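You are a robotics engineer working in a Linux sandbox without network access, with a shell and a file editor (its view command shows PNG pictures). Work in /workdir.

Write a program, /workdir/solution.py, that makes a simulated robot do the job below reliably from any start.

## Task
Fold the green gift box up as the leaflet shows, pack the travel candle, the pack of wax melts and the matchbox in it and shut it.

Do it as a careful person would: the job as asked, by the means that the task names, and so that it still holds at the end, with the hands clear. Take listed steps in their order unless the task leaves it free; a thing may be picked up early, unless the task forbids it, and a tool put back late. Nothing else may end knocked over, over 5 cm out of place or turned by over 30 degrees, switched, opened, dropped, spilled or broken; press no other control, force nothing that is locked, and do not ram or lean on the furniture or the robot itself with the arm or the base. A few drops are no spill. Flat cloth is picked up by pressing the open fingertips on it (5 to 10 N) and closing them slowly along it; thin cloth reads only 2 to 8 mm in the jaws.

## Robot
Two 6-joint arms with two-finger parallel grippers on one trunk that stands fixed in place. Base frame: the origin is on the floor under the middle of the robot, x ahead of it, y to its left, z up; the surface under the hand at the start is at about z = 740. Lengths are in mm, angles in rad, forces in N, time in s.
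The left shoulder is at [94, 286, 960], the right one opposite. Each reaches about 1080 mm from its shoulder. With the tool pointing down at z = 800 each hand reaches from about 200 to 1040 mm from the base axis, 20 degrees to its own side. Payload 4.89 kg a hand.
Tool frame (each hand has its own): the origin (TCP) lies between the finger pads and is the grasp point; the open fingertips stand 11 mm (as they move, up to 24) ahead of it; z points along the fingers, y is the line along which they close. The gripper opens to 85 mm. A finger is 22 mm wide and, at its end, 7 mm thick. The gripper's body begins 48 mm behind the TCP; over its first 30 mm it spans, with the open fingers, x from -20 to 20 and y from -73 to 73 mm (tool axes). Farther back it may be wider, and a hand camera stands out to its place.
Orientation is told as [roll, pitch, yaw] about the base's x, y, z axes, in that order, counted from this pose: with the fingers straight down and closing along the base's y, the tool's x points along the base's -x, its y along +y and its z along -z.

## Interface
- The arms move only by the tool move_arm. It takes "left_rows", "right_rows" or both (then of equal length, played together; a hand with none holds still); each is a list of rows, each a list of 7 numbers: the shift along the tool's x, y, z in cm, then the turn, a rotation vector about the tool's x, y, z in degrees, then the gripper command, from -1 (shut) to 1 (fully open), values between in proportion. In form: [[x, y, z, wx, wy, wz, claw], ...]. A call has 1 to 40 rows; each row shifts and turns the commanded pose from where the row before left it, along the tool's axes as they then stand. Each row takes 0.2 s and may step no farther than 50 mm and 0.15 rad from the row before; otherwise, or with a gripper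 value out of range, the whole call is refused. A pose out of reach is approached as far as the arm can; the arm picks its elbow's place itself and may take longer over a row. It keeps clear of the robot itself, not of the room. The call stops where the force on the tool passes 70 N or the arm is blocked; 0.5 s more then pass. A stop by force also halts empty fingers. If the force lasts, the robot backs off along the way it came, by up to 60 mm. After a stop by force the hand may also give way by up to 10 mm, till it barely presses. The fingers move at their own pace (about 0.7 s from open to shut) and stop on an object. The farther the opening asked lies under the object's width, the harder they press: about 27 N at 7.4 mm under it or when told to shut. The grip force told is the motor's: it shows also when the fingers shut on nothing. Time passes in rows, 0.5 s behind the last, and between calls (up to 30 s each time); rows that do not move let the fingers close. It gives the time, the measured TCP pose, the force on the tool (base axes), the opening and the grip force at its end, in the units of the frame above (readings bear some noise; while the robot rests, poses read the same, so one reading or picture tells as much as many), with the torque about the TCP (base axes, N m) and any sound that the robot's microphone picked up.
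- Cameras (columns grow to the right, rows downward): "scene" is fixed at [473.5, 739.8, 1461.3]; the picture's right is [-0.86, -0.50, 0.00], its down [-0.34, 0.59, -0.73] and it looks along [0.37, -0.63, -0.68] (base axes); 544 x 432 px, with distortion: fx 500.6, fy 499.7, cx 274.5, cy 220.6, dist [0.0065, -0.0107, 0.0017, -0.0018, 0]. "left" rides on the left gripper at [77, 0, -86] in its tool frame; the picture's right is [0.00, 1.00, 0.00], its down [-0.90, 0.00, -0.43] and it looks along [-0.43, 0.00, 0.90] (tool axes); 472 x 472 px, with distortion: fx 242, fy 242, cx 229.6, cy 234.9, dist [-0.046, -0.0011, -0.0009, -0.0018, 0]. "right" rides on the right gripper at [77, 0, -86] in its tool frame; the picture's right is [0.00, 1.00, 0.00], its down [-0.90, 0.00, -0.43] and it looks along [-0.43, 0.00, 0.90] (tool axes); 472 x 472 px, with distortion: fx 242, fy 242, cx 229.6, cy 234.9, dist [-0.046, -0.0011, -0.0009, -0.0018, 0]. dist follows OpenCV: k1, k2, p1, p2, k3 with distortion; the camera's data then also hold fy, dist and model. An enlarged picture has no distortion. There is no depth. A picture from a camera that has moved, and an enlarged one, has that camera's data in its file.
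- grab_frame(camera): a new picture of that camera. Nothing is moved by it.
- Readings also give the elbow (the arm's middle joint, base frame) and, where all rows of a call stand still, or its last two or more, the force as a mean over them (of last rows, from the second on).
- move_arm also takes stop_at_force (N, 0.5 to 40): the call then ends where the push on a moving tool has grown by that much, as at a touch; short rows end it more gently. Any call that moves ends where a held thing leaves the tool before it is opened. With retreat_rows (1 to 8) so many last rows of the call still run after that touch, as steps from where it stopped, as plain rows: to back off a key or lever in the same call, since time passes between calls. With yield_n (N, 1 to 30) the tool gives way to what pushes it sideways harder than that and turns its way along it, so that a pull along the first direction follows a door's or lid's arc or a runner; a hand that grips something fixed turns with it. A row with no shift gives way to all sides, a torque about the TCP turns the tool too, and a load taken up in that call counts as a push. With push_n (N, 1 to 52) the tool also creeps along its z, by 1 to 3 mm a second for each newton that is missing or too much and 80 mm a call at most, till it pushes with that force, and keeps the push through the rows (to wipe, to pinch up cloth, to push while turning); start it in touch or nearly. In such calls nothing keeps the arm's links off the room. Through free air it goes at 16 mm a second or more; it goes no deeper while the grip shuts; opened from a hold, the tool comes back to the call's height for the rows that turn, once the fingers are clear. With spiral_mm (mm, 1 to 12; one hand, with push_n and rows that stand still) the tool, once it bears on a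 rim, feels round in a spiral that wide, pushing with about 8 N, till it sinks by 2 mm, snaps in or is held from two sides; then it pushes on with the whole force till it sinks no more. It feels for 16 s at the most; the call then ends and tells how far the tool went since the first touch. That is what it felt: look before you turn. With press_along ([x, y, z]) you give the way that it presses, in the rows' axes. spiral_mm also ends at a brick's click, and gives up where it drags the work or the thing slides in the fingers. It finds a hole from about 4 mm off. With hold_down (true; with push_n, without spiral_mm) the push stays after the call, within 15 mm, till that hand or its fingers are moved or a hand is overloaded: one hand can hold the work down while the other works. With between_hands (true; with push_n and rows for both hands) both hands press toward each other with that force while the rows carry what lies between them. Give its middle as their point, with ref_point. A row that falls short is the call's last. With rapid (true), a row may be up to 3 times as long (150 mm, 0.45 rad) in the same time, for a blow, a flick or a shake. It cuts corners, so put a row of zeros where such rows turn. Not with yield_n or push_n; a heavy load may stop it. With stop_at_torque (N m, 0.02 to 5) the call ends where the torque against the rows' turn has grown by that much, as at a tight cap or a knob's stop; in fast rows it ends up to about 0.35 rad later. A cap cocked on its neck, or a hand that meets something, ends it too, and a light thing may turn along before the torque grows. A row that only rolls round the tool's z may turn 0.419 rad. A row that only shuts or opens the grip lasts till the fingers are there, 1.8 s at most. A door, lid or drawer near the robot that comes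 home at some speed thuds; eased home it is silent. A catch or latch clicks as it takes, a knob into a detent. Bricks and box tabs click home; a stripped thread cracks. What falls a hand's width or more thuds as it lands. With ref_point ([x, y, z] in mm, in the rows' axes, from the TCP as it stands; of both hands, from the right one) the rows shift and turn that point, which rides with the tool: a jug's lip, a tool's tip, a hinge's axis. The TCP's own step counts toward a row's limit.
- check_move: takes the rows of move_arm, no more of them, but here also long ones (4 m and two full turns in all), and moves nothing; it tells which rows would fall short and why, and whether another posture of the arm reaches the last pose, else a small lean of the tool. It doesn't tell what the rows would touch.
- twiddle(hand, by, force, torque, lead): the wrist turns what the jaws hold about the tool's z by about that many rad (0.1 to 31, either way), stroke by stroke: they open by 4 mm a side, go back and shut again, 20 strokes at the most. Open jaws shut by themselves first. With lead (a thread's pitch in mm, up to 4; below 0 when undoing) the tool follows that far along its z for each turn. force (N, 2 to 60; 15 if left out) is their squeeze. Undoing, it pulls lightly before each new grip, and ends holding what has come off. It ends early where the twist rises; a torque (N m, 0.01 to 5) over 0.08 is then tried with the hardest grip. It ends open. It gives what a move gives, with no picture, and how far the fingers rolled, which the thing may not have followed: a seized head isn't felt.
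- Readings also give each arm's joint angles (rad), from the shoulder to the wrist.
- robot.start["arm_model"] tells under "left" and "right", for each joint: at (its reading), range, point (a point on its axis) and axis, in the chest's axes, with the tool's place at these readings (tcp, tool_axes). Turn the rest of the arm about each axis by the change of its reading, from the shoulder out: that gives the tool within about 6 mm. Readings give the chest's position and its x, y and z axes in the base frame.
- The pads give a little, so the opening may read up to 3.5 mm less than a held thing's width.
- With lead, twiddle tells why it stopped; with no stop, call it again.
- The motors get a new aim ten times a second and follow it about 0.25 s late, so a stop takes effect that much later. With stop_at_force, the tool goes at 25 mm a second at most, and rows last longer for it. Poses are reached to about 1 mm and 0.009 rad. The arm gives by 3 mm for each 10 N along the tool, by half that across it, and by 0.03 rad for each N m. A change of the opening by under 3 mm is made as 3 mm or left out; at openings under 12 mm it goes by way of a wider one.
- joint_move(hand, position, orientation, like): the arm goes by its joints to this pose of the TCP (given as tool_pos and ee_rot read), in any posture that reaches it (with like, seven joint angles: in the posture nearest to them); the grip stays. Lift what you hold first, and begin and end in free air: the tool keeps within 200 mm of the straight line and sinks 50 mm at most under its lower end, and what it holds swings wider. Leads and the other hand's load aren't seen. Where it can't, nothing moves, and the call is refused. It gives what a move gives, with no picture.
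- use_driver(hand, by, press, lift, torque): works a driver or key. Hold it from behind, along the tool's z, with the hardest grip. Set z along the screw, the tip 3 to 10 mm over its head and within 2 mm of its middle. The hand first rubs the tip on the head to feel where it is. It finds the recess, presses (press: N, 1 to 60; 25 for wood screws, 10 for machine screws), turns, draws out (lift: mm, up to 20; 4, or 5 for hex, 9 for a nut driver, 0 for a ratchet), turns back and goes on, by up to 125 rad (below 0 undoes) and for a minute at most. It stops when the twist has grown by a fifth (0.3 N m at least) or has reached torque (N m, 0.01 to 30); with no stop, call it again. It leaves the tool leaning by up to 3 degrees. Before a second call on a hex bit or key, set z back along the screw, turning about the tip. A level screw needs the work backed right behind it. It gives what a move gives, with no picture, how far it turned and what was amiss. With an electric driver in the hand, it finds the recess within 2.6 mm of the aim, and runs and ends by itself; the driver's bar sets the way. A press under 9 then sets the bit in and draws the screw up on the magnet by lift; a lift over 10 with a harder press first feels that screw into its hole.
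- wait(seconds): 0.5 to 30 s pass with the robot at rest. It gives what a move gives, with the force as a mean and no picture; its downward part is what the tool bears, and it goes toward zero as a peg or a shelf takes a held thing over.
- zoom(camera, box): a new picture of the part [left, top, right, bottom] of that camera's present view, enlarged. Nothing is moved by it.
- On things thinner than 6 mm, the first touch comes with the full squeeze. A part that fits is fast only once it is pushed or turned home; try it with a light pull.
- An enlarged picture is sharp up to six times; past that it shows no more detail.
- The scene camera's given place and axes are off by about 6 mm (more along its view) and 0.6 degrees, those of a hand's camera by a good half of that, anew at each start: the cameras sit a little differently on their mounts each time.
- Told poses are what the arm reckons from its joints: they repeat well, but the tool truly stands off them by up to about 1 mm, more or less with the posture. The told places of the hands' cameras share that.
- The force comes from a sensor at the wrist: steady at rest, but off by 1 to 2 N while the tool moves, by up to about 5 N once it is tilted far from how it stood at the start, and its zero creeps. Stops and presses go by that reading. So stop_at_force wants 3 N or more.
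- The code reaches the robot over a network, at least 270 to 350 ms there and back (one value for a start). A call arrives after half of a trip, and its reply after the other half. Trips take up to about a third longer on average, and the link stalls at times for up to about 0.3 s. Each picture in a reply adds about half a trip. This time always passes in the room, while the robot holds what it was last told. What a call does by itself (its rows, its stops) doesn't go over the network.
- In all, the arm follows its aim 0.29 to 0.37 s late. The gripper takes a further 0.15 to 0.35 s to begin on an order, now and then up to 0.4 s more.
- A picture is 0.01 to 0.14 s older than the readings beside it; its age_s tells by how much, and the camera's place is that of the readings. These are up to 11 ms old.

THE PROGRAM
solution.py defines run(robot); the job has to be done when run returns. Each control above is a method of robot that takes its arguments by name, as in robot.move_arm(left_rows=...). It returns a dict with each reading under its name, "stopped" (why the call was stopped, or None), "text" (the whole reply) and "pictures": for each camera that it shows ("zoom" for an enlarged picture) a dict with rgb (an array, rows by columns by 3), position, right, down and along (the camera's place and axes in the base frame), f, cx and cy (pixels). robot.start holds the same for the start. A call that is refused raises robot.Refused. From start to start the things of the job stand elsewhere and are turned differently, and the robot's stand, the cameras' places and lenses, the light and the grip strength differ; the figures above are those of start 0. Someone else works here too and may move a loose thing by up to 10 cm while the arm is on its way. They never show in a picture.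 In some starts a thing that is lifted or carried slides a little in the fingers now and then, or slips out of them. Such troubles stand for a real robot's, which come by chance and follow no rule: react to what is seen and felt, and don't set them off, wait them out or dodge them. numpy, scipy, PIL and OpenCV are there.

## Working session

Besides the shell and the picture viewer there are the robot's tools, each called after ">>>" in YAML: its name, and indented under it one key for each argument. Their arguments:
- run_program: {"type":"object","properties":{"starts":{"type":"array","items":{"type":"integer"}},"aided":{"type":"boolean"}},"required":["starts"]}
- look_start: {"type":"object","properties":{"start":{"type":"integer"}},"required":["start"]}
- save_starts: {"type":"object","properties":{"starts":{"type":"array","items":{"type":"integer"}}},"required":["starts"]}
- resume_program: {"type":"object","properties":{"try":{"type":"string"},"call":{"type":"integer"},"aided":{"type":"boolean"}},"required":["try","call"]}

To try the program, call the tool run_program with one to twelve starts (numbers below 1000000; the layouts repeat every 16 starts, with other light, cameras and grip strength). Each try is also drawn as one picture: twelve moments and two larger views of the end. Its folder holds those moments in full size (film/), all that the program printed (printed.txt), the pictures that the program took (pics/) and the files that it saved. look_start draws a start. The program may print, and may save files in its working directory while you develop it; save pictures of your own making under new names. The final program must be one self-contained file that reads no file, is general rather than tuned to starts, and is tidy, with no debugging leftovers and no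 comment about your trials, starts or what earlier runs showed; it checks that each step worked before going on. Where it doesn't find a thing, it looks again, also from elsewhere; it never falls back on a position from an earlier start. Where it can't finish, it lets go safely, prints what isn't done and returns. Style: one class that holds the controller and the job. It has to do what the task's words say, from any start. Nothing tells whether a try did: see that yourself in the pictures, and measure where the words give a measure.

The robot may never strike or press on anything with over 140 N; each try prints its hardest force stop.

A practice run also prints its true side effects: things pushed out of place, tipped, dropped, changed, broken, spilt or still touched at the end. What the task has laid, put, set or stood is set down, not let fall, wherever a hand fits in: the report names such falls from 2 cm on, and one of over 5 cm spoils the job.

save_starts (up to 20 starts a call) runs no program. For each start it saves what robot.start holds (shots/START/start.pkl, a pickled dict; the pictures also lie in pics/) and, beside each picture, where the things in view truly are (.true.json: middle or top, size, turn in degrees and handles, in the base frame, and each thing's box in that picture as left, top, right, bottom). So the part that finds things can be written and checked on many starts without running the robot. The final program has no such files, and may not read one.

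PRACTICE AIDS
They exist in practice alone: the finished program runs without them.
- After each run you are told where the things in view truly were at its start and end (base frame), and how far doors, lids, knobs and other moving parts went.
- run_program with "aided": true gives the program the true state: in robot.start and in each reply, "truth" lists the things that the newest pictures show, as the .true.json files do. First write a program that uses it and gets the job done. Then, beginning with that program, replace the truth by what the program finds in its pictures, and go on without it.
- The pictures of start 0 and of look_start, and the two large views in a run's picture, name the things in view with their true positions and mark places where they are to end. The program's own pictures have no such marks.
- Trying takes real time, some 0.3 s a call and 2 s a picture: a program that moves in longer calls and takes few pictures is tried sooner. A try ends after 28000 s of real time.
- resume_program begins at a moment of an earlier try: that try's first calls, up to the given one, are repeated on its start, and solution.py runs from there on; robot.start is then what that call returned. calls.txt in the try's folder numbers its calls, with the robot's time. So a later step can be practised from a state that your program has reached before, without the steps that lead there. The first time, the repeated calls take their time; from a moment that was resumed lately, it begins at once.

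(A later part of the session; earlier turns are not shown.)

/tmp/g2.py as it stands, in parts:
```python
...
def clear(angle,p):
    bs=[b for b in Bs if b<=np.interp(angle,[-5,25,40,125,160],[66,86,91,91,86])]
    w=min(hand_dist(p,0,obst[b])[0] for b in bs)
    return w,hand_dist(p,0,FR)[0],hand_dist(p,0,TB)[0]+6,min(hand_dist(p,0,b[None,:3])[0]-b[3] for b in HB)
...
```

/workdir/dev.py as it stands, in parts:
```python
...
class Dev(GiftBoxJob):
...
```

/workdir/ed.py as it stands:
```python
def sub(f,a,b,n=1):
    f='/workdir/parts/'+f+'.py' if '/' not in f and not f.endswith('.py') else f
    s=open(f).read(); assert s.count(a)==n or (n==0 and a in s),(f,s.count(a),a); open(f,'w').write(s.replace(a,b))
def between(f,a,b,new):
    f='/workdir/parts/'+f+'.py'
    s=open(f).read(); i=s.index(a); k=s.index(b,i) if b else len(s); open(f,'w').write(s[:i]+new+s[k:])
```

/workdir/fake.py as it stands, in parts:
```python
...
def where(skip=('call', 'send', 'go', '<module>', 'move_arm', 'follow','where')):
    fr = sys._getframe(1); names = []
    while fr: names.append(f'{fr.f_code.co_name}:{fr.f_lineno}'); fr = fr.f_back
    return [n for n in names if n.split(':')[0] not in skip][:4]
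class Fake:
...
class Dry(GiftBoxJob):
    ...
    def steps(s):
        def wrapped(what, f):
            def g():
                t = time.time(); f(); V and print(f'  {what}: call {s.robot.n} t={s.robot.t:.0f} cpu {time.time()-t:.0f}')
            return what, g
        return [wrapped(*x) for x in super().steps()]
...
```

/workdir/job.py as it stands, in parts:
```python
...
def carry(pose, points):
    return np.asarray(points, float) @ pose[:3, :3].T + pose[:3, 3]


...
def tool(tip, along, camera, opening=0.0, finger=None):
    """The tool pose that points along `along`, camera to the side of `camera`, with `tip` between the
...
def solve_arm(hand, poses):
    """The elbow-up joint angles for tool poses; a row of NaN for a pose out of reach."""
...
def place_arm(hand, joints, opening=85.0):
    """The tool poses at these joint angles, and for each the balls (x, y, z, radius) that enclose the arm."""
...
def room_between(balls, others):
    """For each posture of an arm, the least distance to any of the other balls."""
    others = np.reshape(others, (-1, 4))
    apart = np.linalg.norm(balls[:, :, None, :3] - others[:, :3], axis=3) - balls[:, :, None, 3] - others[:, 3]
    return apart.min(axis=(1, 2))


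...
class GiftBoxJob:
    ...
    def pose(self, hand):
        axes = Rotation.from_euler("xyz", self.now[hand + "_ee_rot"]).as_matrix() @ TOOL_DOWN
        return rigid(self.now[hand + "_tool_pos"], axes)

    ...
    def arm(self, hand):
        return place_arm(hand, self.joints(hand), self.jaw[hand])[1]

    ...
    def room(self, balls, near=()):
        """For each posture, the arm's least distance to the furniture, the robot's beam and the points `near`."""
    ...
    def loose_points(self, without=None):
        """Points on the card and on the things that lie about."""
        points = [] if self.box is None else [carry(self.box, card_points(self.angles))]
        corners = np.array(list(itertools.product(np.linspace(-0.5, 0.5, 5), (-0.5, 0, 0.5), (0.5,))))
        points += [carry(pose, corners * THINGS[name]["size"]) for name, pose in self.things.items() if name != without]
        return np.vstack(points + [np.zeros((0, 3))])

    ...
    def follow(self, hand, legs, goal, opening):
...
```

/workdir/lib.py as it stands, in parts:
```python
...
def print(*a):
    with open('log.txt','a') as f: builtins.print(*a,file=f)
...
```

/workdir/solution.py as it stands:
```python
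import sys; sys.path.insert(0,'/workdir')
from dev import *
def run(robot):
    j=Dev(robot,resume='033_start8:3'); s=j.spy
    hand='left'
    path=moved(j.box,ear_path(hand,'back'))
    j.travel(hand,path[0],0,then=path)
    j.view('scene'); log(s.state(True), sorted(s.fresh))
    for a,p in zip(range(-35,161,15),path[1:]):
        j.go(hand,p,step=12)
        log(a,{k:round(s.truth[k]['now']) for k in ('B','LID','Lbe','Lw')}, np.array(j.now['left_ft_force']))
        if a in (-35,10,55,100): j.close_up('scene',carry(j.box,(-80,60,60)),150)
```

```bash
cd /workdir; cat > /tmp/d1.py <<'E'
import sys; sys.path.insert(0,'/workdir')
from fake import *
f=Fake(int(sys.argv[1])); j=Dry(f)
mw=j.make_way; rt=j.route
def route(h,g,o,b):
    t=time.time(); r=rt(h,g,o,b)
    if time.time()-t>1 or r is None: print(f.n,'route',h,g[:3,3].round(),r is not None,'%.1fs'%(time.time()-t),where()[1:], 'start room',j.room(j.arm(h),j.loose_points(j.load[h])), None if b is None else room_between(j.arm(h),b))
    return r
def make_way(h,b):
    t=time.time(); mw(h,b)
    if h not in j.busy and len(b) and room_between(j.arm(h),b)[0]<15: print(f.n,'make_way failed',h,j.pose(h)[:3,3].round(),room_between(j.arm(h),b),where()[1:])
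j.route=route; j.make_way=make_way
for what,step in j.steps(): step()
E
python3 /tmp/d1.py 8 2>&1 | cut -c1-220 | head -30 & python3 /tmp/d1.py 5 > /tmp/o5.txt; wait; cut -c1-220 /tmp/o5.txt | head -20
```

```text
   take matchbox left lean 0 w56 True13 make_way failed right [348.  37. 964.] [-9.9] ['travel:713', 'put_aside:1290', 'clear_ground:1198']
13 make_way failed right [348.  37. 964.] [-9.9] ['travel:717', 'put_aside:1290', 'clear_ground:1198']
   14 ['travel:717', 'put_aside:1290', 'clear_ground:1198', 'take_blank:1424'] {'arms': (-10, 11)}
14 route right [ 659.   28. 1064.] False 1.8s ['make_way:749', 'make_way:10', 'set_down:1254'] start room [88.6] [-9.9]
14 route right [ 621.  162. 1064.] False 1.9s ['make_way:749', 'make_way:10', 'set_down:1254'] start room [88.6] [-9.9]
14 route right [ 708.   78. 1064.] False 1.7s ['make_way:749', 'make_way:10', 'set_down:1254'] start room [88.6] [-9.9]
14 route right [ 573.  111. 1064.] False 1.9s ['make_way:749', 'make_way:10', 'set_down:1254'] start room [88.6] [-9.9]
14 route right [ 659.   28. 1064.] False 1.8s ['make_way:749', 'make_way:10', 'set_down:1254'] start room [88.6] [-9.9]
14 route right [621. 162. 964.] False 2.1s ['make_way:749', 'make_way:10', 'set_down:1254'] start room [88.6] [-9.9]
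14 route right [708.  78. 964.] False 2.1s ['make_way:749', 'make_way:10', 'set_down:1254'] start room [88.6] [-9.9]
14 route right [ 542.  238. 1064.] False 1.9s ['make_way:749', 'make_way:10', 'set_down:1254'] start room [88.6] [-9.9]
14 route right [ 621.  162. 1064.] False 2.0s ['make_way:749', 'make_way:10', 'set_down:1254'] start room [88.6] [-9.9]
14 route right [ 708.   78. 1064.] False 1.7s ['make_way:749', 'make_way:10', 'set_down:1254'] start room [88.6] [-9.9]
14 make_way failed right [348.  37. 964.] [-10.2] ['set_down:1254', 'put_aside:1290', 'clear_ground:1198']
   15 ['set_down:1254', 'put_aside:1290', 'clear_ground:1198', 'take_blank:1424'] {'arms': (-10, 0)}
15 route right [ 659.   28. 1064.] False 1.8s ['make_way:749', 'make_way:10', 'set_down:1256'] start room [88.6] [-9.1]
15 route right [708.  78. 964.] False 2.0s ['make_way:749', 'make_way:10', 'set_down:1256'] start room [88.6] [-9.1]
15 route right [ 621.  162. 1064.] False 2.0s ['make_way:749', 'make_way:10', 'set_down:1256'] start room [88.6] [-9.1]
15 route right [ 708.   78. 1064.] False 1.7s ['make_way:749', 'make_way:10', 'set_down:1256'] start room [88.6] [-9.1]
15 route right [ 573.  111. 1064.] False 2.0s ['make_way:749', 'make_way:10', 'set_down:1256'] start room [88.6] [-9.1]
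15 route right [659.  28. 964.] False 1.9s ['make_way:749', 'make_way:10', 'set_down:1256'] start room [88.6] [-9.1]
15 route right [ 659.   28. 1064.] False 1.8s ['make_way:749', 'make_way:10', 'set_down:1256'] start room [88.6] [-9.1]
15 route right [621. 162. 964.] False 2.1s ['make_way:749', 'make_way:10', 'set_down:1256'] start room [88.6] [-9.1]
15 route right [708.  78. 964.] False 2.1s ['make_way:749', 'make_way:10', 'set_down:1256'] start room [88.6] [-9.1]
15 route right [ 542.  238. 1064.] False 1.8s ['make_way:749', 'make_way:10', 'set_down:1256'] start room [88.6] [-9.1]
15 route right [ 621.  162. 1064.] False 1.9s ['make_way:749', 'make_way:10', 'set_down:1256'] start room [88.6] [-9.1]
15 route right [ 708.   78. 1064.] False 1.7s ['make_way:749', 'make_way:10', 'set_down:1256'] start room [88.6] [-9.1]
15 route right [670. 212. 964.] False 2.0s ['make_way:749', 'make_way:10', 'set_down:1256'] start room [88.6] [-9.1]
15 make_way failed right [348.  37. 964.] [-8.7] ['set_down:1256', 'put_aside:1290', 'clear_ground:1198']
   16 ['set_down:1256', 'put_aside:1290', 'clear_ground:1198', 'take_blank:1424'] {'arms': (-9, 0)}
   take candle left lean 0 w56 True   take melts right lean 0 w40 True   take matchbox right lean 0 w56 True   take candle left lean 10 w56 True   take melts left lean 10 w40 True   take matchbox left lean 10 w36 True
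```

```bash
cd /workdir; python3 - <<'E'
from ed import *
between('c_move','        spots = itertools.product(np.arange(self.ends[0] + 180',None,'''        spots = itertools.product(np.arange(self.ends[0] + 180, self.ends[1], 70), (-220, -140, -60, 40, 160, 280), (200, 300, 420))
        joints = solve_arm(hand, [tool(spot, -UP, ARM_BASE * (1, -SIDE[hand], 1) - spot) for spot in carry(self.table, list(spots))])
        joints = joints[joints[:, 2] > 0.5]
        rests, arms = place_arm(hand, joints)
        near, beside = self.loose_points(), self.arm(OTHER[hand])
        for margin in (70, 25):
            roomy = (k for k in np.argsort(abs(joints - self.joints(hand)) @ LEVERS) if min(
                room_between(arms[[k]], balls), room_between(arms[[k]], beside), self.room(arms[[k]], near) + 30) > margin)
            for k in itertools.islice(roomy, 0, 24, 3):
                legs = self.route(hand, rests[k], self.jaw[hand], beside)
                if legs is not None:
                    self.yielding.add(hand)
                    self.follow(hand, legs, rests[k], self.jaw[hand])
                    self.yielding.clear()
                    return

''')
E
./build; python3 /tmp/d1.py 8 2>&1 | cut -c1-220 | head -12
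```

```text
   take matchbox left lean 0 w56 True   take candle left lean 28 w56 True   take candle left lean 10 w56 True   take melts right lean 10 w40 True   take matchbox right lean 10 w36 True
```

```bash
cd /workdir
cat > dev_solution.py <<'E'
import sys; sys.path.insert(0,'/workdir')
from dev import *
def run(robot): Dev(robot, cheat=False).run()
E
cp dev_solution.py solution.py
```

```text
(no output)
```

>>> run_program:
  starts: [1,3,8,13]
  aided: true

```text
start 1: the program ran to its end; ended at 1071 s after 374 calls; force stops 0; side effects: none; picture: runs/036_start1/film.png
truly, at the start (base frame, mm): green gift box middle [770.0, 216.0, 741.0], turned -126.0 degrees; travel candle middle [971.0, 507.0, 753.0], turned -139.0 degrees; green gift box inside top [773.0, 214.0, 742.0], turned -126.0 degrees; pack of wax melts middle [872.0, 20.0, 751.0], turned 9.0 degrees; matchbox middle [940.0, -135.0, 748.0], turned -56.0 degrees; green gift box right inner wall middle [661.0, 67.0, 741.0], turned to -0.0 degrees (shut 90.0, open 0.0); green gift box front wall middle [703.0, 265.0, 741.0], turned to 0.0 degrees (shut 90.0, open 0.0); green gift box right wall top middle [680.0, 92.0, 741.0], turned to -0.0 degrees (shut 90.0, open 0.0); green gift box left front ear middle [770.0, 355.0, 741.0], turned to -0.0 degrees (shut 90.0, open 0.0); green gift box right front ear middle [638.0, 174.0, 741.0], turned to 0.0 degrees (shut 90.0, open 0.0); green gift box right outer wall middle [699.0, 119.0, 741.0], turned to 0.0 degrees (shut 90.0, open 0.0); green gift box right back ear middle [770.0, 78.0, 741.0], turned to 0.0 degrees (shut 90.0, open 0.0); green gift box right lid wing middle [843.0, 33.0, 741.0], turned to -0.0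 degrees (shut 90.0, open 0.0); green gift box left outer wall middle [841.0, 314.0, 741.0], turned to -0.0 degrees (shut 90.0, open 0.0)
truly, at the end (base frame, mm): green gift box middle [669.0, 100.0, 741.0], turned -90.0 degrees; travel candle middle [681.0, 53.0, 755.0], turned -138.0 degrees; green gift box inside top [673.0, 100.0, 742.0], turned -90.0 degrees; pack of wax melts middle [673.0, 153.0, 751.0], turned -2.0 degrees; matchbox middle [657.0, 104.0, 750.0], turned 0.0 degrees; green gift box right lid wing middle [664.0, 18.0, 812.0], turned to 91.1 degrees (shut 90.0, open 0.0); green gift box right wall top middle [669.0, 11.0, 801.0], turned to 88.2 degrees (shut 90.0, open 0.0); green gift box right outer wall middle [669.0, 9.0, 771.0], turned to 89.6 degrees (shut 90.0, open 0.0); green gift box right inner wall middle [669.0, 13.0, 772.0], turned to 91.9 degrees (shut 90.0, open 0.0); green gift box right front ear middle [639.0, 11.0, 769.0], turned to 89.9 degrees (shut 90.0, open 0.0); green gift box right back ear middle [698.0, 11.0, 769.0], turned to 90.0 degrees (shut 90.0, open 0.0); green gift box lid middle [678.0, 100.0, 830.0], turned to 55.2 degrees (shut 90.0, open 0.0); green gift box tuck flap middle [608.0, 100.0, 856.0], turned to 40.3 degrees (shut 90.0, open 0.0); green gift box left lid wing middle [666.0, 182.0, 812.0], turned to 91.4 degrees (shut 90.0, open 0.0); green gift box left wall top middle [670.0, 188.0, 801.0], turned to 88.5 degrees (shut 90.0, open 0.0); green gift box left outer wall middle [670.0, 191.0, 771.0], turned to 89.6 degrees (shut 90.0, open 0.0)
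truly, parts that move: green gift box right inner wall turns from 90 (shut) to 0 (open) degrees: -0 at the start, -0 to 104.3 on the way, 91.9 at the end; green gift box front wall turns from 90 (shut) to 0 (open) degrees: 0 at the start, -16.2 to 141.3 on the way, 90.7 at the end; green gift box right wall top turns from 90 (shut) to 0 (open) degrees: -0 at the start, -0 to 102.4 on the way, 88.2 at the end; green gift box left front ear turns from 90 (shut) to 0 (open) degrees: -0 at the start, -4.1 to 155.8 on the way, 89.5 at the end; green gift box right front ear turns from 90 (shut) to 0 (open) degrees: 0 at the start, -4.1 to 154.3 on the way, 89.9 at the end; green gift box right outer wall turns from 90 (shut) to 0 (open) degrees: 0 at the start, -0.5 to 90.4 on the way, 89.6 at the end; green gift box right back ear turns from 90 (shut) to 0 (open) degrees: 0 at the start, 0 to 163.4 on the way, 90 at the end; green gift box right lid wing turns from 90 (shut) to 0 (open) degrees: -0 at the start, -0.7 to 155.2 on the way, 91.1 at the end
Stopped, as the lid does not stay shut. Not done: shut the lid.

start 3: the program ran to its end; ended at 1064 s after 379 calls; force stops 0; side effects: none; picture: runs/036_start3/film.png
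truly, at the start (base frame, mm): green gift box middle [780.0, 157.0, 741.0], turned 42.0 degrees; travel candle middle [991.0, 484.0, 753.0], turned -35.0 degrees; green gift box inside top [777.0, 160.0, 742.0], turned 42.0 degrees; pack of wax melts middle [1047.0, -182.0, 749.0], turned 122.0 degrees; matchbox middle [910.0, -184.0, 748.0], turned 138.0 degrees; green gift box tuck flap middle [617.0, 340.0, 741.0], turned to -0.0 degrees (shut 90.0, open 0.0); green gift box lid middle [670.0, 281.0, 741.0], turned to -0.0 degrees (shut 90.0, open 0.0); green gift box right lid wing middle [747.0, 351.0, 741.0], turned to 0.0 degrees (shut 90.0, open 0.0); green gift box left lid wing middle [590.0, 212.0, 741.0], turned to -0.0 degrees (shut 90.0, open 0.0); green gift box back wall middle [724.0, 219.0, 741.0], turned to -0.0 degrees (shut 90.0, open 0.0); green gift box right back ear middle [809.0, 292.0, 741.0], turned to 0.0 degrees (shut 90.0, open 0.0); green gift box left back ear middle [642.0, 144.0, 741.0], turned to 0.0 degrees (shut 90.0, open 0.0); green gift box right outer wall middle [870.0, 237.0, 741.0], turned to -0.0 degrees (shut 90.0, open 0.0); green gift box right wall top middle [894.0, 258.0, 741.0], turned to 0.0 degrees (shut 90.0, open 0.0); green gift box left inner wall middle [641.0, 34.0, 741.0], turned to 0.0 degrees (shut 90.0, open 0.0); green gift box right inner wall middle [918.0, 280.0, 741.0], turned to 0.0 degrees (shut 90.0, open 0.0)
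truly, at the end (base frame, mm): green gift box middle [752.0, 136.0, 741.0], turned -92.0 degrees; travel candle middle [761.0, 90.0, 755.0], turned -36.0 degrees; green gift box inside top [756.0, 136.0, 742.0], turned -92.0 degrees; pack of wax melts middle [763.0, 190.0, 751.0], turned 169.0 degrees; matchbox middle [739.0, 141.0, 750.0], turned 178.0 degrees; green gift box right lid wing middle [745.0, 55.0, 812.0], turned to 92.1 degrees (shut 90.0, open 0.0); green gift box right wall top middle [750.0, 48.0, 801.0], turned to 88.2 degrees (shut 90.0, open 0.0); green gift box right outer wall middle [750.0, 45.0, 771.0], turned to 89.6 degrees (shut 90.0, open 0.0); green gift box right inner wall middle [750.0, 50.0, 772.0], turned to 91.3 degrees (shut 90.0, open 0.0); green gift box right back ear middle [779.0, 47.0, 769.0], turned to 90.0 degrees (shut 90.0, open 0.0); green gift box lid middle [761.0, 136.0, 830.0], turned to 55.1 degrees (shut 90.0, open 0.0); green gift box tuck flap middle [692.0, 138.0, 854.0], turned to 46.0 degrees (shut 90.0, open 0.0); green gift box left lid wing middle [750.0, 218.0, 812.0], turned to 91.4 degrees (shut 90.0, open 0.0); green gift box left wall top middle [755.0, 225.0, 801.0], turned to 88.4 degrees (shut 90.0, open 0.0); green gift box left outer wall middle [755.0, 227.0, 771.0], turned to 89.6 degrees (shut 90.0, open 0.0); green gift box left inner wall middle [755.0, 222.0, 772.0], turned to 91.4 degrees (shut 90.0, open 0.0)
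truly, parts that move: green gift box tuck flap turns from 90 (shut) to 0 (open) degrees: -0 at the start, -0.1 to 96.3 on the way, 46 at the end; green gift box lid turns from 90 (shut) to 0 (open) degrees: -0 at the start, -32.8 to 87.6 on the way, 55.1 at the end; green gift box right lid wing turns from 90 (shut) to 0 (open) degrees: 0 at the start, 0 to 156.5 on the way, 92.1 at the end; green gift box left lid wing turns from 90 (shut) to 0 (open) degrees: -0 at the start, -1.5 to 157.5 on the way, 91.4 at the end; green gift box back wall turns from 90 (shut) to 0 (open) degrees: -0 at the start, -0.1 to 138.6 on the way, 90.6 at the end; green gift box right back ear turns from 90 (shut) to 0 (open) degrees: 0 at the start, 0 to 163.6 on the way, 90 at the end; green gift box left back ear turns from 90 (shut) to 0 (open) degrees: 0 at the start, -0.8 to 162.6 on the way, 89.5 at the end; green gift box right outer wall turns from 90 (shut) to 0 (open) degrees: -0 at the start, -0.7 to 90.4 on the way, 89.6 at the end
Stopped, as the lid does not stay shut. Not done: shut the lid.

start 8: the program ran to its end; ended at 664 s after 229 calls; force stops 0; side effects: none; picture: runs/036_start8/film.png
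truly, at the start (base frame, mm): green gift box middle [754.0, 198.0, 741.0], turned -150.0 degrees; travel candle middle [1022.0, 209.0, 753.0], turned -24.0 degrees; green gift box inside top [756.0, 195.0, 742.0], turned -150.0 degrees; pack of wax melts middle [800.0, -167.0, 749.0], turned -13.0 degrees; matchbox middle [623.0, -9.0, 748.0], turned 17.0 degrees; green gift box front wall middle [712.0, 270.0, 741.0], turned to 0.0 degrees (shut 90.0, open 0.0); green gift box left front ear middle [809.0, 325.0, 741.0], turned to -0.0 degrees (shut 90.0, open 0.0); green gift box right front ear middle [616.0, 213.0, 741.0], turned to -0.0 degrees (shut 90.0, open 0.0); green gift box right lid wing middle [747.0, 1.0, 741.0], turned to 0.0 degrees (shut 90.0, open 0.0); green gift box left outer wall middle [858.0, 259.0, 741.0], turned to -0.0 degrees (shut 90.0, open 0.0); green gift box left wall top middle [886.0, 275.0, 741.0], turned to 0.0 degrees (shut 90.0, open 0.0); green gift box right back ear middle [698.0, 71.0, 741.0], turned to 0.0 degrees (shut 90.0, open 0.0); green gift box left inner wall middle [914.0, 291.0, 741.0], turned to 0.0 degrees (shut 90.0, open 0.0); green gift box right inner wall middle [594.0, 105.0, 741.0], turned to 0.0 degrees (shut 90.0, open 0.0); green gift box right outer wall middle [649.0, 138.0, 741.0], turned to -0.0 degrees (shut 90.0, open 0.0); green gift box right wall top middle [621.0, 121.0, 741.0], turned to 0.0 degrees (shut 90.0, open 0.0)
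truly, at the end (base frame, mm): green gift box middle [634.0, 82.0, 741.0], turned -86.0 degrees; travel candle middle [980.0, 199.0, 753.0], turned -23.0 degrees; green gift box inside top [638.0, 83.0, 742.0], turned -86.0 degrees; pack of wax melts middle [800.0, -167.0, 749.0], turned -13.0 degrees; green gift box right wall top middle [640.0, -6.0, 801.0], turned to 87.1 degrees (shut 90.0, open 0.0); green gift box right front ear middle [610.0, -8.0, 769.0], turned to 89.5 degrees (shut 90.0, open 0.0); green gift box right inner wall middle [639.0, -4.0, 772.0], turned to 92.9 degrees (shut 90.0, open 0.0); green gift box right outer wall middle [640.0, -8.0, 771.0], turned to 89.6 degrees (shut 90.0, open 0.0); green gift box right lid wing middle [697.0, -19.0, 855.0], turned to -1.2 degrees (shut 90.0, open 0.0); green gift box front wall middle [580.0, 79.0, 771.0], turned to 90.0 degrees (shut 90.0, open 0.0); green gift box right back ear middle [670.0, -4.0, 770.0], turned to 89.5 degrees (shut 90.0, open 0.0); green gift box lid middle [690.0, 86.0, 853.0], turned to -1.2 degrees (shut 90.0, open 0.0); green gift box back wall middle [688.0, 86.0, 771.0], turned to 89.3 degrees (shut 90.0, open 0.0); green gift box tuck flap middle [692.0, 86.0, 933.0], turned to 0.3 degrees (shut 90.0, open 0.0); green gift box left wall top middle [628.0, 171.0, 801.0], turned to 88.6 degrees (shut 90.0, open 0.0); green gift box left front ear middle [598.0, 169.0, 769.0], turned to 89.5 degrees (shut 90.0, open 0.0)
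truly, parts that move: green gift box front wall turns from 90 (shut) to 0 (open) degrees: 0 at the start, -16.2 to 141.2 on the way, 90 at the end; green gift box left front ear turns from 90 (shut) to 0 (open) degrees: -0 at the start, -3.9 to 154.7 on the way, 89.5 at the end; green gift box right front ear turns from 90 (shut) to 0 (open) degrees: -0 at the start, -3.9 to 156.8 on the way, 89.5 at the end; green gift box right lid wing turns from 90 (shut) to 0 (open) degrees: 0 at the start, -1.2 to 0.2 on the way, -1.2 at the end; green gift box left outer wall turns from 90 (shut) to 0 (open) degrees: -0 at the start, -0.1 to 90.4 on the way, 89.6 at the end; green gift box left wall top turns from 90 (shut) to 0 (open) degrees: 0 at the start, 0 to 102.9 on the way, 88.6 at the end; green gift box right back ear turns from 90 (shut) to 0 (open) degrees: 0 at the start, 0 to 162 on the way, 89.5 at the end; green gift box left inner wall turns from 90 (shut) to 0 (open) degrees: 0 at the start, 0 to 106.7 on the way, 90.7 at the end
Stopped, as the travel candle does not get into the box. Not done: pack the things; fold the lid's wings; fold the tuck flap; shut the lid.

start 13: the program ran to its end; ended at 591 s after 202 calls; force stops 0; side effects: none; picture: runs/036_start13/film.png
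truly, at the start (base frame, mm): green gift box middle [639.0, -489.0, 741.0], turned -83.0 degrees; travel candle middle [901.0, -233.0, 753.0], turned 76.0 degrees; green gift box inside top [643.0, -489.0, 742.0], turned -83.0 degrees; pack of wax melts middle [407.0, -792.0, 749.0], turned -95.0 degrees; matchbox middle [459.0, -533.0, 748.0], turned 36.0 degrees; green gift box front wall middle [556.0, -499.0, 741.0], turned to 0.0 degrees (shut 90.0, open 0.0); green gift box left inner wall middle [617.0, -306.0, 741.0], turned to 0.0 degrees (shut 90.0, open 0.0); green gift box left front ear middle [544.0, -388.0, 741.0], turned to -0.0 degrees (shut 90.0, open 0.0); green gift box left wall top middle [621.0, -337.0, 741.0], turned to 0.0 degrees (shut 90.0, open 0.0); green gift box right front ear middle [570.0, -610.0, 741.0], turned to -0.0 degrees (shut 90.0, open 0.0); green gift box left outer wall middle [625.0, -369.0, 741.0], turned to -0.0 degrees (shut 90.0, open 0.0); green gift box right outer wall middle [653.0, -610.0, 741.0], turned to -0.0 degrees (shut 90.0, open 0.0); green gift box left back ear middle [707.0, -369.0, 741.0], turned to 0.0 degrees (shut 90.0, open 0.0); green gift box right wall top middle [657.0, -642.0, 741.0], turned to 0.0 degrees (shut 90.0, open 0.0)
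truly, at the end (base frame, mm): green gift box middle [558.0, -375.0, 741.0], turned -106.0 degrees; travel candle middle [915.0, -159.0, 753.0], turned 76.0 degrees; green gift box inside top [562.0, -376.0, 742.0], turned -106.0 degrees; pack of wax melts middle [407.0, -792.0, 749.0], turned -95.0 degrees; matchbox middle [368.0, -600.0, 748.0], turned 36.0 degrees; green gift box right wall top middle [535.0, -461.0, 801.0], turned to 85.6 degrees (shut 90.0, open 0.0); green gift box right front ear middle [503.0, -452.0, 772.0], turned to 89.5 degrees (shut 90.0, open 0.0); green gift box right inner wall middle [535.0, -458.0, 772.0], turned to 93.7 degrees (shut 90.0, open 0.0); green gift box right outer wall middle [534.0, -463.0, 771.0], turned to 89.5 degrees (shut 90.0, open 0.0); green gift box right lid wing middle [589.0, -493.0, 854.0], turned to -0.4 degrees (shut 90.0, open 0.0); green gift box right back ear middle [565.0, -469.0, 771.0], turned to 89.4 degrees (shut 90.0, open 0.0); green gift box front wall middle [504.0, -360.0, 770.0], turned to 84.0 degrees (shut 90.0, open 0.0); green gift box lid middle [616.0, -391.0, 853.0], turned to -0.5 degrees (shut 90.0, open 0.0); green gift box left inner wall middle [605.0, -207.0, 784.0], turned to 0.9 degrees (shut 90.0, open 0.0); green gift box back wall middle [612.0, -390.0, 771.0], turned to 86.8 degrees (shut 90.0, open 0.0); green gift box tuck flap middle [621.0, -393.0, 932.0], turned to 0.8 degrees (shut 90.0, open 0.0)
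truly, parts that move: green gift box front wall turns from 90 (shut) to 0 (open) degrees: 0 at the start, -16 to 140.5 on the way, 84 at the end; green gift box left inner wall turns from 90 (shut) to 0 (open) degrees: 0 at the start, 0 to 0.9 on the way, 0.9 at the end; green gift box left front ear turns from 90 (shut) to 0 (open) degrees: -0 at the start, -3.3 to 154.3 on the way, 91.5 at the end; green gift box left wall top turns from 90 (shut) to 0 (open) degrees: 0 at the start, 0 to 1 on the way, 1 at the end; green gift box right front ear turns from 90 (shut) to 0 (open) degrees: -0 at the start, -3.3 to 154.8 on the way, 89.5 at the end; green gift box left outer wall turns from 90 (shut) to 0 (open) degrees: -0 at the start, -0 to 0.6 on the way, 0.3 at the end; green gift box right outer wall turns from 90 (shut) to 0 (open) degrees: -0 at the start, -0.4 to 90.3 on the way, 89.5 at the end; green gift box left back ear turns from 90 (shut) to 0 (open) degrees: 0 at the start, 0 to 161.3 on the way, 89.9 at the end
Stopped, as the left hand was stopped in row 9 (left hand): the arm was blocked (forearm on something outside); the commanded pose is now the measured one. Not done: raise the side walls and roll the inner walls in; pack the things; fold the lid's wings; fold the tuck flap; shut the lid.
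```

```bash
cd /workdir; grep -v "press<drag.*\] $" runs/036_start1/log.txt | cut -c1-170
```

```text
=== 0 find the blank and the things: call 0 t=0
[1] travel<look L box@770,216,741,-126,0 matchbox@940,-135,748,-56,0 melts@872,20,751,9,0 candle@971,507,753,-139,0
   spot[5] True candle [ 1. -3.] melts [2.5 0.3] -1 matchbox [ 2.2 -0.4] -0
   fit[7] 2v q=0.81 err -1.0,2.1,0.0
table -89.9 d=591 ends [-596.  599.] clutter 1394 blank (-21,181,-36) edge (94,26,-0) tip (94,0,-0) work (94,78,-0) right left 0
=== 1 take up the blank: call 7 t=10
   spot[8] True candle [ 9.4 -4.3] melts [ 7.8 -5.6] -1 matchbox [ 4.  -2.3] -0
   spot[10] True melts [-2.5 -0.1] -0
[13] set_jaw<take R o=39.7 
[14] take<put_aside R melts@872,20,786,9,0
[15] travel<put_aside R melts@832,-163,846,123,21
[16] travel<put_aside R melts@839,-213,786,43,0
[17] set_down<put_aside R melts@839,-213,760,43,0
[18] set_down<put_aside R melts@838,-213,750,43,0
[25] press<drag L F=[ 4.  -0.2  8.3] box@716,215,741,-126,0
[27] travel<look L pillar candle@1170,-270,795,180,0
   fit[30] 2v q=0.99 err -2.4,1.9,-0.4
[34] press<drag R F=[-3.2  1.3  7.9] box@722,177,741,-92,0
   fit[39] 2v q=1.00 err 1.1,-0.1,0.2
[44] press<drag L F=[0.6 0.4 9.9] box@626,115,741,-89,0
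   fit[49] 2v q=1.00 err 3.0,2.1,-0.5
[53] press<drag L F=[1.6 2.6 7.3] box@615,104,741,-90,0
   fit[57] 2v q=0.99 err 3.9,1.3,0.2
   fit[72] 7v q=0.99 err 0.9,-0.1,0.2 F 2/0
[76] press<pin L F=[-3.3 -1.7 13.6] 
   fit[79] 2v q=1.00 err 0.8,0.1,0.1 F 2/0
[82] set_jaw<grip_card R o=2.0 F=29 box@618,103,741,-89,0
[84] take_blank<_run_code R F=49
=== 2 raise the front and back walls: call 84 t=194
[86] slide_to<raise_walls R box@593,100,742,-89,2
   fit[89] 2v q=0.92 err 2.5,-0.0,-0.1
[90] travel<pin L F=52
[92] press<pin L F=[-6.7 -0.1 19.8] 
[93] raise_walls<_run_code R B=138 F=-16 box@686,101,777,-89,138
[95] raise_walls<_run_code R B=78 F=11 box@636,100,796,-89,79
[96] withdraw<raise_walls L B=81 box@635,100,795,-90,82
[97] make_way<raise_walls L F=7
[99] slide_to<raise_walls R B=85 F=4 box@708,103,795,-90,86
[100] raise_walls<_run_code R B=67 F=90 box@669,102,741,-90,0
[101] raise_walls<_run_code R STOP in row 3 (right hand): the force on the tool changed b 
   fit[107] 3v q=1.00 err 0.1,-0.3,-0.4 B 68/67 LID -1/0
[108] raise_walls<_run_code R B=48 F=141
[109] wait<raise_walls Lfe=-4 Rfe=-4
[110] raise_walls<_run_code R B=60 F=90 Lfe=-1 Rfe=-1
=== 3 fold the ears in: call 110 t=301
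[112] sweep<fold_ears L B=66 Lbe=161
[114] sweep<fold_ears L Lbe=95
[117] sweep<fold_ears L Lfe=156
[119] sweep<fold_ears L Lfe=93
   fit[123] 2v q=1.01 err 0.5,0.6,0.4 B 64/64 LID 0/-0 Lw 1/nan Lbe 90/95 Lfe 90/93
[126] set_jaw<grip_card L o=2.0 
[130] sweep<fold_ears R Rbe=163
[131] wait<sweep B=63
[132] sweep<fold_ears R Rbe=98
[135] sweep<fold_ears R Rfe=154
[137] sweep<fold_ears R Rfe=92
   fit[141] 2v q=0.97 err 0.9,0.9,0.2 B 62/63 LID 1/-0 Rw 2/nan Rbe 90/98 Rfe 90/92
=== 4 raise the side walls and roll the inner walls in: call 141 t=431
[143] raise_side_wall<fold_side_walls L Ro=54 box@669,62,816,-91,55
[145] raise_side_wall<fold_side_walls L Ro=28 box@669,101,741,-91,0
   fit[148] 2v q=0.98 err -0.6,-0.2,-0.1 Ro 29/28 B 64/65 LID 2/-0
[150] raise_side_wall<fold_side_walls R B=66 Ro=89
[152] raise_side_wall<fold_side_walls R Ro=49
[154] set_jaw<withdraw L F=85
   fit[158] 2v q=1.00 err 1.0,-0.3,0.4 B 65/66 LID 1/-1 F 86/85 Ro 50/49
[161] set_jaw<grip_card L o=2.0 Lbe=90
[162] fold_side_walls<_run_code L B=89
[163] roll_inner_wall<fold_side_walls R Ri=13 Ro=90 Rt=73
[164] roll_inner_wall<fold_side_walls R Rbe=94 Ri=41 Rt=102
[165] roll_inner_wall<fold_side_walls R Ri=50
[166] roll_inner_wall<fold_side_walls R Ri=59
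[167] roll_inner_wall<fold_side_walls R STOP in row 3 (right hand): the held thing left the tool; t Rbe=90 Rfe=90 Ri=104 Rt=73
[169] roll_inner_wall<fold_side_walls R STOP in row 3 (right hand): the held thing left the tool; t Ri=98 Rt=82
[171] set_jaw<roll_inner_wall R o=6.4 
[176] set_jaw<grip_card R o=6.4 
[180] raise_side_wall<fold_side_walls R box@668,141,816,-91,54
[182] raise_side_wall<fold_side_walls R box@668,101,741,-91,0
   fit[185] 2v q=1.00 err 1.5,-0.4,-0.1 Lo 28/nan B 86/88 LID 2/-1
[187] raise_side_wall<fold_side_walls L Lo=90
[189] raise_side_wall<fold_side_walls L Lo=50
[191] roll_inner_wall<fold_side_walls L Li=12 Lo=90 Lt=73
[192] roll_inner_wall<fold_side_walls L Li=48 Lt=97
[193] roll_inner_wall<fold_side_walls L Lfe=90 Li=56
[194] roll_inner_wall<fold_side_walls L Li=62
[195] roll_inner_wall<fold_side_walls L STOP in row 3 (left hand): the held thing left the tool; th Li=82 Lt=76
[196] roll_inner_wall<fold_side_walls L Lt=85
[197] roll_inner_wall<fold_side_walls L Li=105 Lt=75
[198] set_jaw<roll_inner_wall L o=6.4 
[199] set_jaw<withdraw L Li=100 Lt=79
   fit[206] 2v q=0.87 err 1.6,-0.1,0.1 B 86/nan LID 2/-1 Lt 90/79 Rt 90/84
[209] press<lock_wall L F=[-2.6  0.6 11.4] !heard: click, click Li=91 Lt=89
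[213] press<lock_wall R F=[-3.3 -0.2 10.8] !heard: click, click Ri=91 Rt=88
=== 5 pack the things: call 214 t=642
[215] travel<take L F=89
   spot[216] True candle [-0.7 -1. ]
[217] take<pack L candle@919,483,753,-137,0
   spot[223] True candle [ 0.1 -0.7]
   spot[225] True candle [ 0.1 -0.7]
[228] set_jaw<take L o=56.0 
[229] take<pack L candle@919,482,788,-137,0
[230] make_way<travel R pillar candle@1160,650,800,180,0
[231] travel<pack L candle@632,83,846,-138,0
[232] pack<pack_things L candle@667,82,817,-138,0
[233] set_down<pack L candle@679,81,764,-138,0
[234] set_down<pack L STOP in row 8 (left hand): the force on the tool changed by candle@679,81,755,-138,0
[237] pack<pack_things L candle@680,55,755,-140,0
   fit[242] 2v q=0.93 err 1.8,-0.6,0.4 B 88/89 LID 1/-2
   spot[242] True candle [ 0.3 -0.8]
   spot[244] True melts [ 0.2 -0.6] -0
[247] set_jaw<take R o=39.7 
[248] take<pack R melts@839,-214,783,43,0
[250] travel<pack R melts@636,124,840,0,0
[251] pack<pack_things R melts@671,125,812,0,0
[252] set_down<pack R melts@674,125,759,0,0
[253] set_down<pack R STOP in row 8 (right hand): the force on the tool changed b melts@674,125,751,0,0
[255] pack<pack_things R melts@673,150,751,3,0
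   fit[260] 2v q=0.84 err -0.3,0.2,0.2 B 88/nan LID 2/-2
   spot[260] True melts [0.5 0.9] -0
[261] travel<take R pillar candle@1170,-270,795,180,0
   spot[262] True matchbox [0.5 0.6] -0
[265] set_jaw<take R o=56.0 
[266] take<put_aside R matchbox@940,-135,783,-56,0
[267] travel<put_aside R matchbox@936,-165,784,-56,0
[268] set_down<put_aside R matchbox@936,-165,757,-56,0
[269] set_down<put_aside R STOP in row 8 (right hand): the force on the tool changed b matchbox@936,-166,749,-56,0
   spot[274] True matchbox [-0.4  1.4] -0
[277] set_jaw<take R o=36.0 
[278] take<pack R matchbox@936,-166,783,-56,0
[279] travel<pack R matchbox@636,106,840,-1,0
[280] pack<pack_things R matchbox@657,105,811,-1,0
[281] set_down<pack R matchbox@657,105,759,-1,0
[282] set_down<pack R STOP in row 5 (right hand): the force on the tool changed b matchbox@657,105,756,-1,0
[283] set_jaw<pack R matchbox@657,105,750,-1,0 melts@673,154,751,-2,0
   fit[287] 2v q=0.87 err 0.3,-0.1,0.2 B 88/89 LID 2/-2
   spot[287] True matchbox [ 1.4 -0.3] 1
=== 6 fold the lid's wings: call 287 t=800
[290] set_jaw<grip_card L o=6.7 
[292] sweep<fold_wings R Rw=155
[294] sweep<fold_wings R Rw=91
   fit[298] 2v q=0.88 err 0.8,0.4,0.4 Rw 94/nan LID 2/-2 TUCK 0/nan
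[301] set_jaw<grip_card R o=6.7 
[302] set_jaw<withdraw L candle@681,52,755,-139,0
[305] sweep<fold_wings L Lw=155
[307] sweep<fold_wings L Lw=92
   fit[311] 2v q=0.95 err 0.2,-0.7,0.3 Lw 91/nan LID 2/-1 TUCK -0/nan
=== 7 fold the tuck flap: call 311 t=888
[315] fold_tuck<_run_code L F=[-1.5 -0.6  7.4] B=85 LID=-21 TUCK=84
[317] fold_tuck<_run_code L B=91 LID=8 TUCK=53
[318] set_jaw<withdraw L LID=3
[319] withdraw<fold_tuck L TUCK=49
   fit[322] 2v q=0.87 err 1.1,0.3,0.6 LID 7/2 TUCK 47/49
=== 8 shut the lid: call 322 t=922
[327] shut_lid<_run_code R STOP in row 5 (right hand): the force on the tool changed b 
[328] press<shut_lid R F=[-3.8 -1.2 17.3] 
[330] sweep<shut_lid L LID=84
[332] sweep<shut_lid L LID=52
   fit[336] 2v q=0.82 err 0.1,-0.9,-0.7 LID 57/52 TUCK 41/49
[338] shut_lid<_run_code L LID=56
[340] shut_lid<_run_code L LID=59
[341] shut_lid<_run_code L LID=64
[343] shut_lid<_run_code L LID=86
[344] press<shut_lid L F=[ 3.2 -0.2  6.9] TUCK=42
[345] withdraw<shut_lid L LID=54
   fit[348] 2v q=0.76 err 1.5,-2.1,-0.5 LID 57/54 TUCK 40/42
[350] shut_lid<_run_code L LID=58
[351] shut_lid<_run_code L TUCK=48
[353] shut_lid<_run_code L LID=63
[355] shut_lid<_run_code L LID=86
[356] press<shut_lid L F=[3.4 1.6 7.3] TUCK=42
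[357] withdraw<shut_lid L LID=55
   fit[360] 2v q=0.67 err 1.6,-1.9,-0.5 LID 58/55 TUCK 40/42
[362] shut_lid<_run_code L LID=58
[363] shut_lid<_run_code L TUCK=46
[365] shut_lid<_run_code L LID=63 TUCK=49
[367] shut_lid<_run_code L LID=85
[368] press<shut_lid L F=[5.  0.  8.1] TUCK=41
[369] withdraw<shut_lid L LID=55
   fit[374] 2v q=0.84 err 0.4,-0.4,-0.5 LID 58/55
FAIL RuntimeError('the lid does not stay shut') ['g:62', 'shut_lid:1660']
```

```bash
cd /workdir; grep -n "def st_" old/stages.py; sed -n '/def st_tuck/,$p' old/stages.py | cut -c1-220; tail -40 runs/030_start0/log.txt | cut -c1-200; sed -n '/=== 7/,$p' runs/036_start3/log.txt | cut -c1-150
```

```text
3:def st_walls(j):
16:def st_back(j):
33:def st_ears(j,hand):
41:def st_swap(j,to):
44:def st_tilt(j,hand,grip=None):
53:def st_eargrip(j,g):
58:def st_roll(j,hand):
68:def st_pack(j,name,hand):
79:def st_hold(j,hand):
81:def st_unhold(j,hand):
83:def st_wing(j,hand):
88:def st_tuck(j,hand):
94:def st_close(j,hand):
112:def st_click(j,hand):
def st_tuck(j,hand):
    F=lambda l,t:j.box@j.tuck_fork(hand,l,t)
    j.travel(hand,back(F(1,0),50),50,height=250); j.go(hand,F(1,0)); j.set_jaw(hand,4.5)
    for l,t in ((-5,30),(-14,60),(-26,85),(-40,103)): j.go(hand,F(l,t),step=12,twist=.08)
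    j.peek((0,60,120),150); j.wait(8)
    j.go(hand,F(-25,80),F(-5,62),F(12,55),step=12,twist=.08); j.set_jaw(hand,25); j.go(hand,back(j.aim[hand],50)); j.peek((0,60,120),150)
def st_close(j,hand):
    g=OTHER[hand]; s=SIDE[g]
    st_unhold(j,g); j.set_jaw(g,0); p=j.box@tool((s*(91.45+6*cos(25)),-12,61.7-6*sin(25)),(-s*sin(25),0,-cos(25)),(s,0,0))
    j.go(g,shifted(p,45*UP),shifted(p,5*UP)); j.go(g,shifted(p,-5*UP),stop_at_force=4,step=2); j.press(g,18,hold_down=True); log('rim',j.pose(g)[:3,3]-p[:3,3])
    K=lambda l,t:(lambda p,o:(j.box@p,o))(*j.knee_pinch(hand,l,t))
    A=lambda l,lean,o,at=22:(j.box@tool(carry(folded('lid',{'back':90,'lid':l}),(SIDE[hand]*35,TUCK_Y-at,0)),(0,-sin(lean),-cos(lean)),(SIDE[hand],0,0),o,(0,1,0)),o)
    L=lambda l:j.box@j.lid_push(hand,l)
    j.go(hand,shifted(j.aim[hand],70*UP),(shifted(L(-15),80*UP),0))
    j.go(hand,*[L(l) for l in range(-15,86,10)],step=12); log(j.spy.state(True)); j.wait(5)
    j.go(hand,*[L(l) for l in range(75,24,-10)],step=12); p,o=K(50,55); j.go(hand,(back(p,45),o),None,None); j.peek((0,0,100),130); j.mark('ajar')
    j.go(hand,p,step=6)
    for t in (70,85,100,114): j.go(hand,K(50,t),None,None,step=4,twist=.04); log('  ',t,K(50,t)[1],j.now[hand+'_opening'],j.spy.state(True))
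    j.peek((0,0,100),130)
    o=K(50,114)[1]
    j.go(hand,K(56,114),K(62,114),K(68,114),step=5); j.peek((0,0,80),130)
    for path in ([A(68,-25,o),A(68,-10,o),A(69,5,o),A(70,20,o)],[A(78,20,o),A(85,18,o),A(88,15,o)]): j.go(hand,*path,step=5,twist=.06) and j.go(hand,path[-1],step=5,twist=.06)
    j.press(hand,8,*[None]*8); j.peek((0,0,50),130)
    j.let_go(hand,60); j.let_go(g,30); j.lift(hand,vec(-100,-SIDE[hand]*350,30)); j.wait(10); j.peek((0,0,50),130)
def st_click(j,hand):
    s=SIDE[hand]; p=j.box@tool((s*88.5,0,61.5),(-s*.15,0,-1),(s,0,0))
    j.travel(hand,shifted(p,30*UP),0,height=200); j.go(hand,shifted(p,4*UP)); j.press(hand,12,None,None,None,None,None,None); log('click' in j.now['text']); j.let_go(hand)
[208] st_close<run L 
[209] st_close<run L LID=84
F=90 LID=84 Lt=89 Lw=92 Rbe=90 Rfe=90 Ri=86 Ro=90 Rt=95 Rw=91 TUCK=58
[210] wait<st_close 
[211] st_close<run L LID=52
[212] st_close<run L 
[213] peek<st_close 
   state B=91 F=90 LID=52 Lw=92 Rbe=90 Rfe=90 Ri=86 Ro=90 Rt=95 Rw=91 TUCK=58
MARK ajar call 213
[214] st_close<run L 
[215] st_close<run L TUCK=63
   70 41.959337345517305 42.9 F=90 LID=53 Lt=89 Lw=92 Rbe=90 Rfe=90 Ri=86 Ro=90 Rt=95 Rw=91 TUCK=63
[216] st_close<run L LID=55 TUCK=79
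   85 38.093535241710015 37.2 F=90 LID=55 Lt=89 Lw=92 Rbe=90 Rfe=90 Ri=86 Ro=90 Rt=95 Rw=91 TUCK=79
[217] st_close<run L TUCK=92
   100 33.60426134867618 35.0 F=90 LID=56 Lt=89 Lw=92 Rbe=90 Rfe=90 Ri=86 Ro=90 Rt=95 Rw=91 TUCK=92
[218] st_close<run L TUCK=104
   114 28.930934028773898 30.0 F=90 LID=58 Lt=89 Lw=92 Rbe=90 Rfe=90 Ri=86 Ro=90 Rt=95 Rw=91 TUCK=104
[219] peek<st_close 
   state F=90 LID=58 Lt=89 Lw=92 Rbe=90 Rfe=90 Ri=86 Ro=90 Rt=95 Rw=91 TUCK=104
[220] st_close<run L F=[-4.   2.3  1.9] LID=75 TUCK=107
[221] peek<st_close 
   state F=90 LID=75 Lt=89 Lw=92 Rbe=90 Rfe=90 Ri=86 Ro=90 Rt=95 Rw=91 TUCK=107
[222] st_close<run L LID=72 TUCK=101
[223] st_close<run L LID=89 TUCK=91
[224] press<st_close L F=[3.3 1.9 7.6] LID=91 TUCK=88
    left off by [0. 0. 5.] 0.8deg
[225] peek<st_close 
   state F=89 LID=91 Lt=89 Lw=92 Rbe=90 Rfe=90 Ri=85 Ro=90 Rt=95 Rw=91 TUCK=88
[226] lift<let_go L 
    left off by [-2.  -0.4  3. ] 0.5deg
[227] lift<let_go R 
    right off by [-0.3 -0.6 -3.7] 0.1deg
[228] lift<st_close L 
[229] wait<st_close 
[230] peek<st_close 
   state B=91 F=89 LID=91 Lw=92 Rbe=90 Rfe=90 Ri=85 Ro=90 Rt=95 Rw=91 TUCK=88
[231] travel<run L 
[232] peek<run 
   state B=91 F=89 LID=91 Lw=92 Rbe=90 Rfe=90 Ri=85 Ro=90 Rt=95 Rw=91 TUCK=88
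=== 7 fold the tuck flap: call 313 t=878
[316] set_jaw<fold_tuck L LID=-3
[317] fold_tuck<_run_code L F=[ 3.8 -3.4  6.5] B=86 LID=-32 TUCK=95
[319] fold_tuck<_run_code L B=91 LID=6 TUCK=57
[320] set_jaw<withdraw L LID=0
   fit[324] 2v q=0.90 err 0.1,1.6,0.4 LID 4/-1 TUCK 54/56
=== 8 shut the lid: call 324 t=910
[329] shut_lid<_run_code R STOP in row 5 (right hand): the force on the tool changed b 
[330] press<shut_lid R F=[-4.7 -0.8 17.6] 
[332] sweep<shut_lid L LID=84
[334] sweep<shut_lid L LID=52
   fit[338] 2v q=0.93 err -1.4,-0.7,-0.1 LID 55/52 TUCK 49/55
[340] shut_lid<_run_code L LID=55
[342] shut_lid<_run_code L LID=58 TUCK=63
[343] shut_lid<_run_code L LID=60 TUCK=77
[344] shut_lid<_run_code L TUCK=96
[345] shut_lid<_run_code L F=90 LID=86 TUCK=54
[346] press<shut_lid L F=[ 1.6 -2.   7.9] TUCK=47
[347] withdraw<shut_lid L LID=54
   fit[350] 2v q=0.60 err -0.9,-1.7,-0.6 LID 57/54 TUCK 47/48
   fit[353] 2v q=0.98 err -0.7,-0.1,-0.4 LID 57/54 TUCK 44/48
[356] shut_lid<_run_code L TUCK=54
[357] shut_lid<_run_code L LID=58 TUCK=57
[358] shut_lid<_run_code L LID=64
[359] shut_lid<_run_code L LID=70 melts@763,190,751,169,0
[360] shut_lid<_run_code L LID=86
[361] press<shut_lid L TUCK=47
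[362] withdraw<shut_lid L LID=55
   fit[365] 2v q=0.79 err -1.8,-0.1,-0.1 LID 57/55 TUCK 42/47
[368] shut_lid<_run_code L TUCK=52
[369] shut_lid<_run_code L LID=59 TUCK=56
[370] shut_lid<_run_code L LID=64
[372] shut_lid<_run_code L LID=86
[373] press<shut_lid L F=[ 1.9 -1.8  7.5] TUCK=47
[374] withdraw<shut_lid L LID=55
   fit[379] 2v q=0.80 err -2.1,-0.1,0.1 LID 57/55
FAIL RuntimeError('the lid does not stay shut') ['g:62', 'shut_lid:1660']
```

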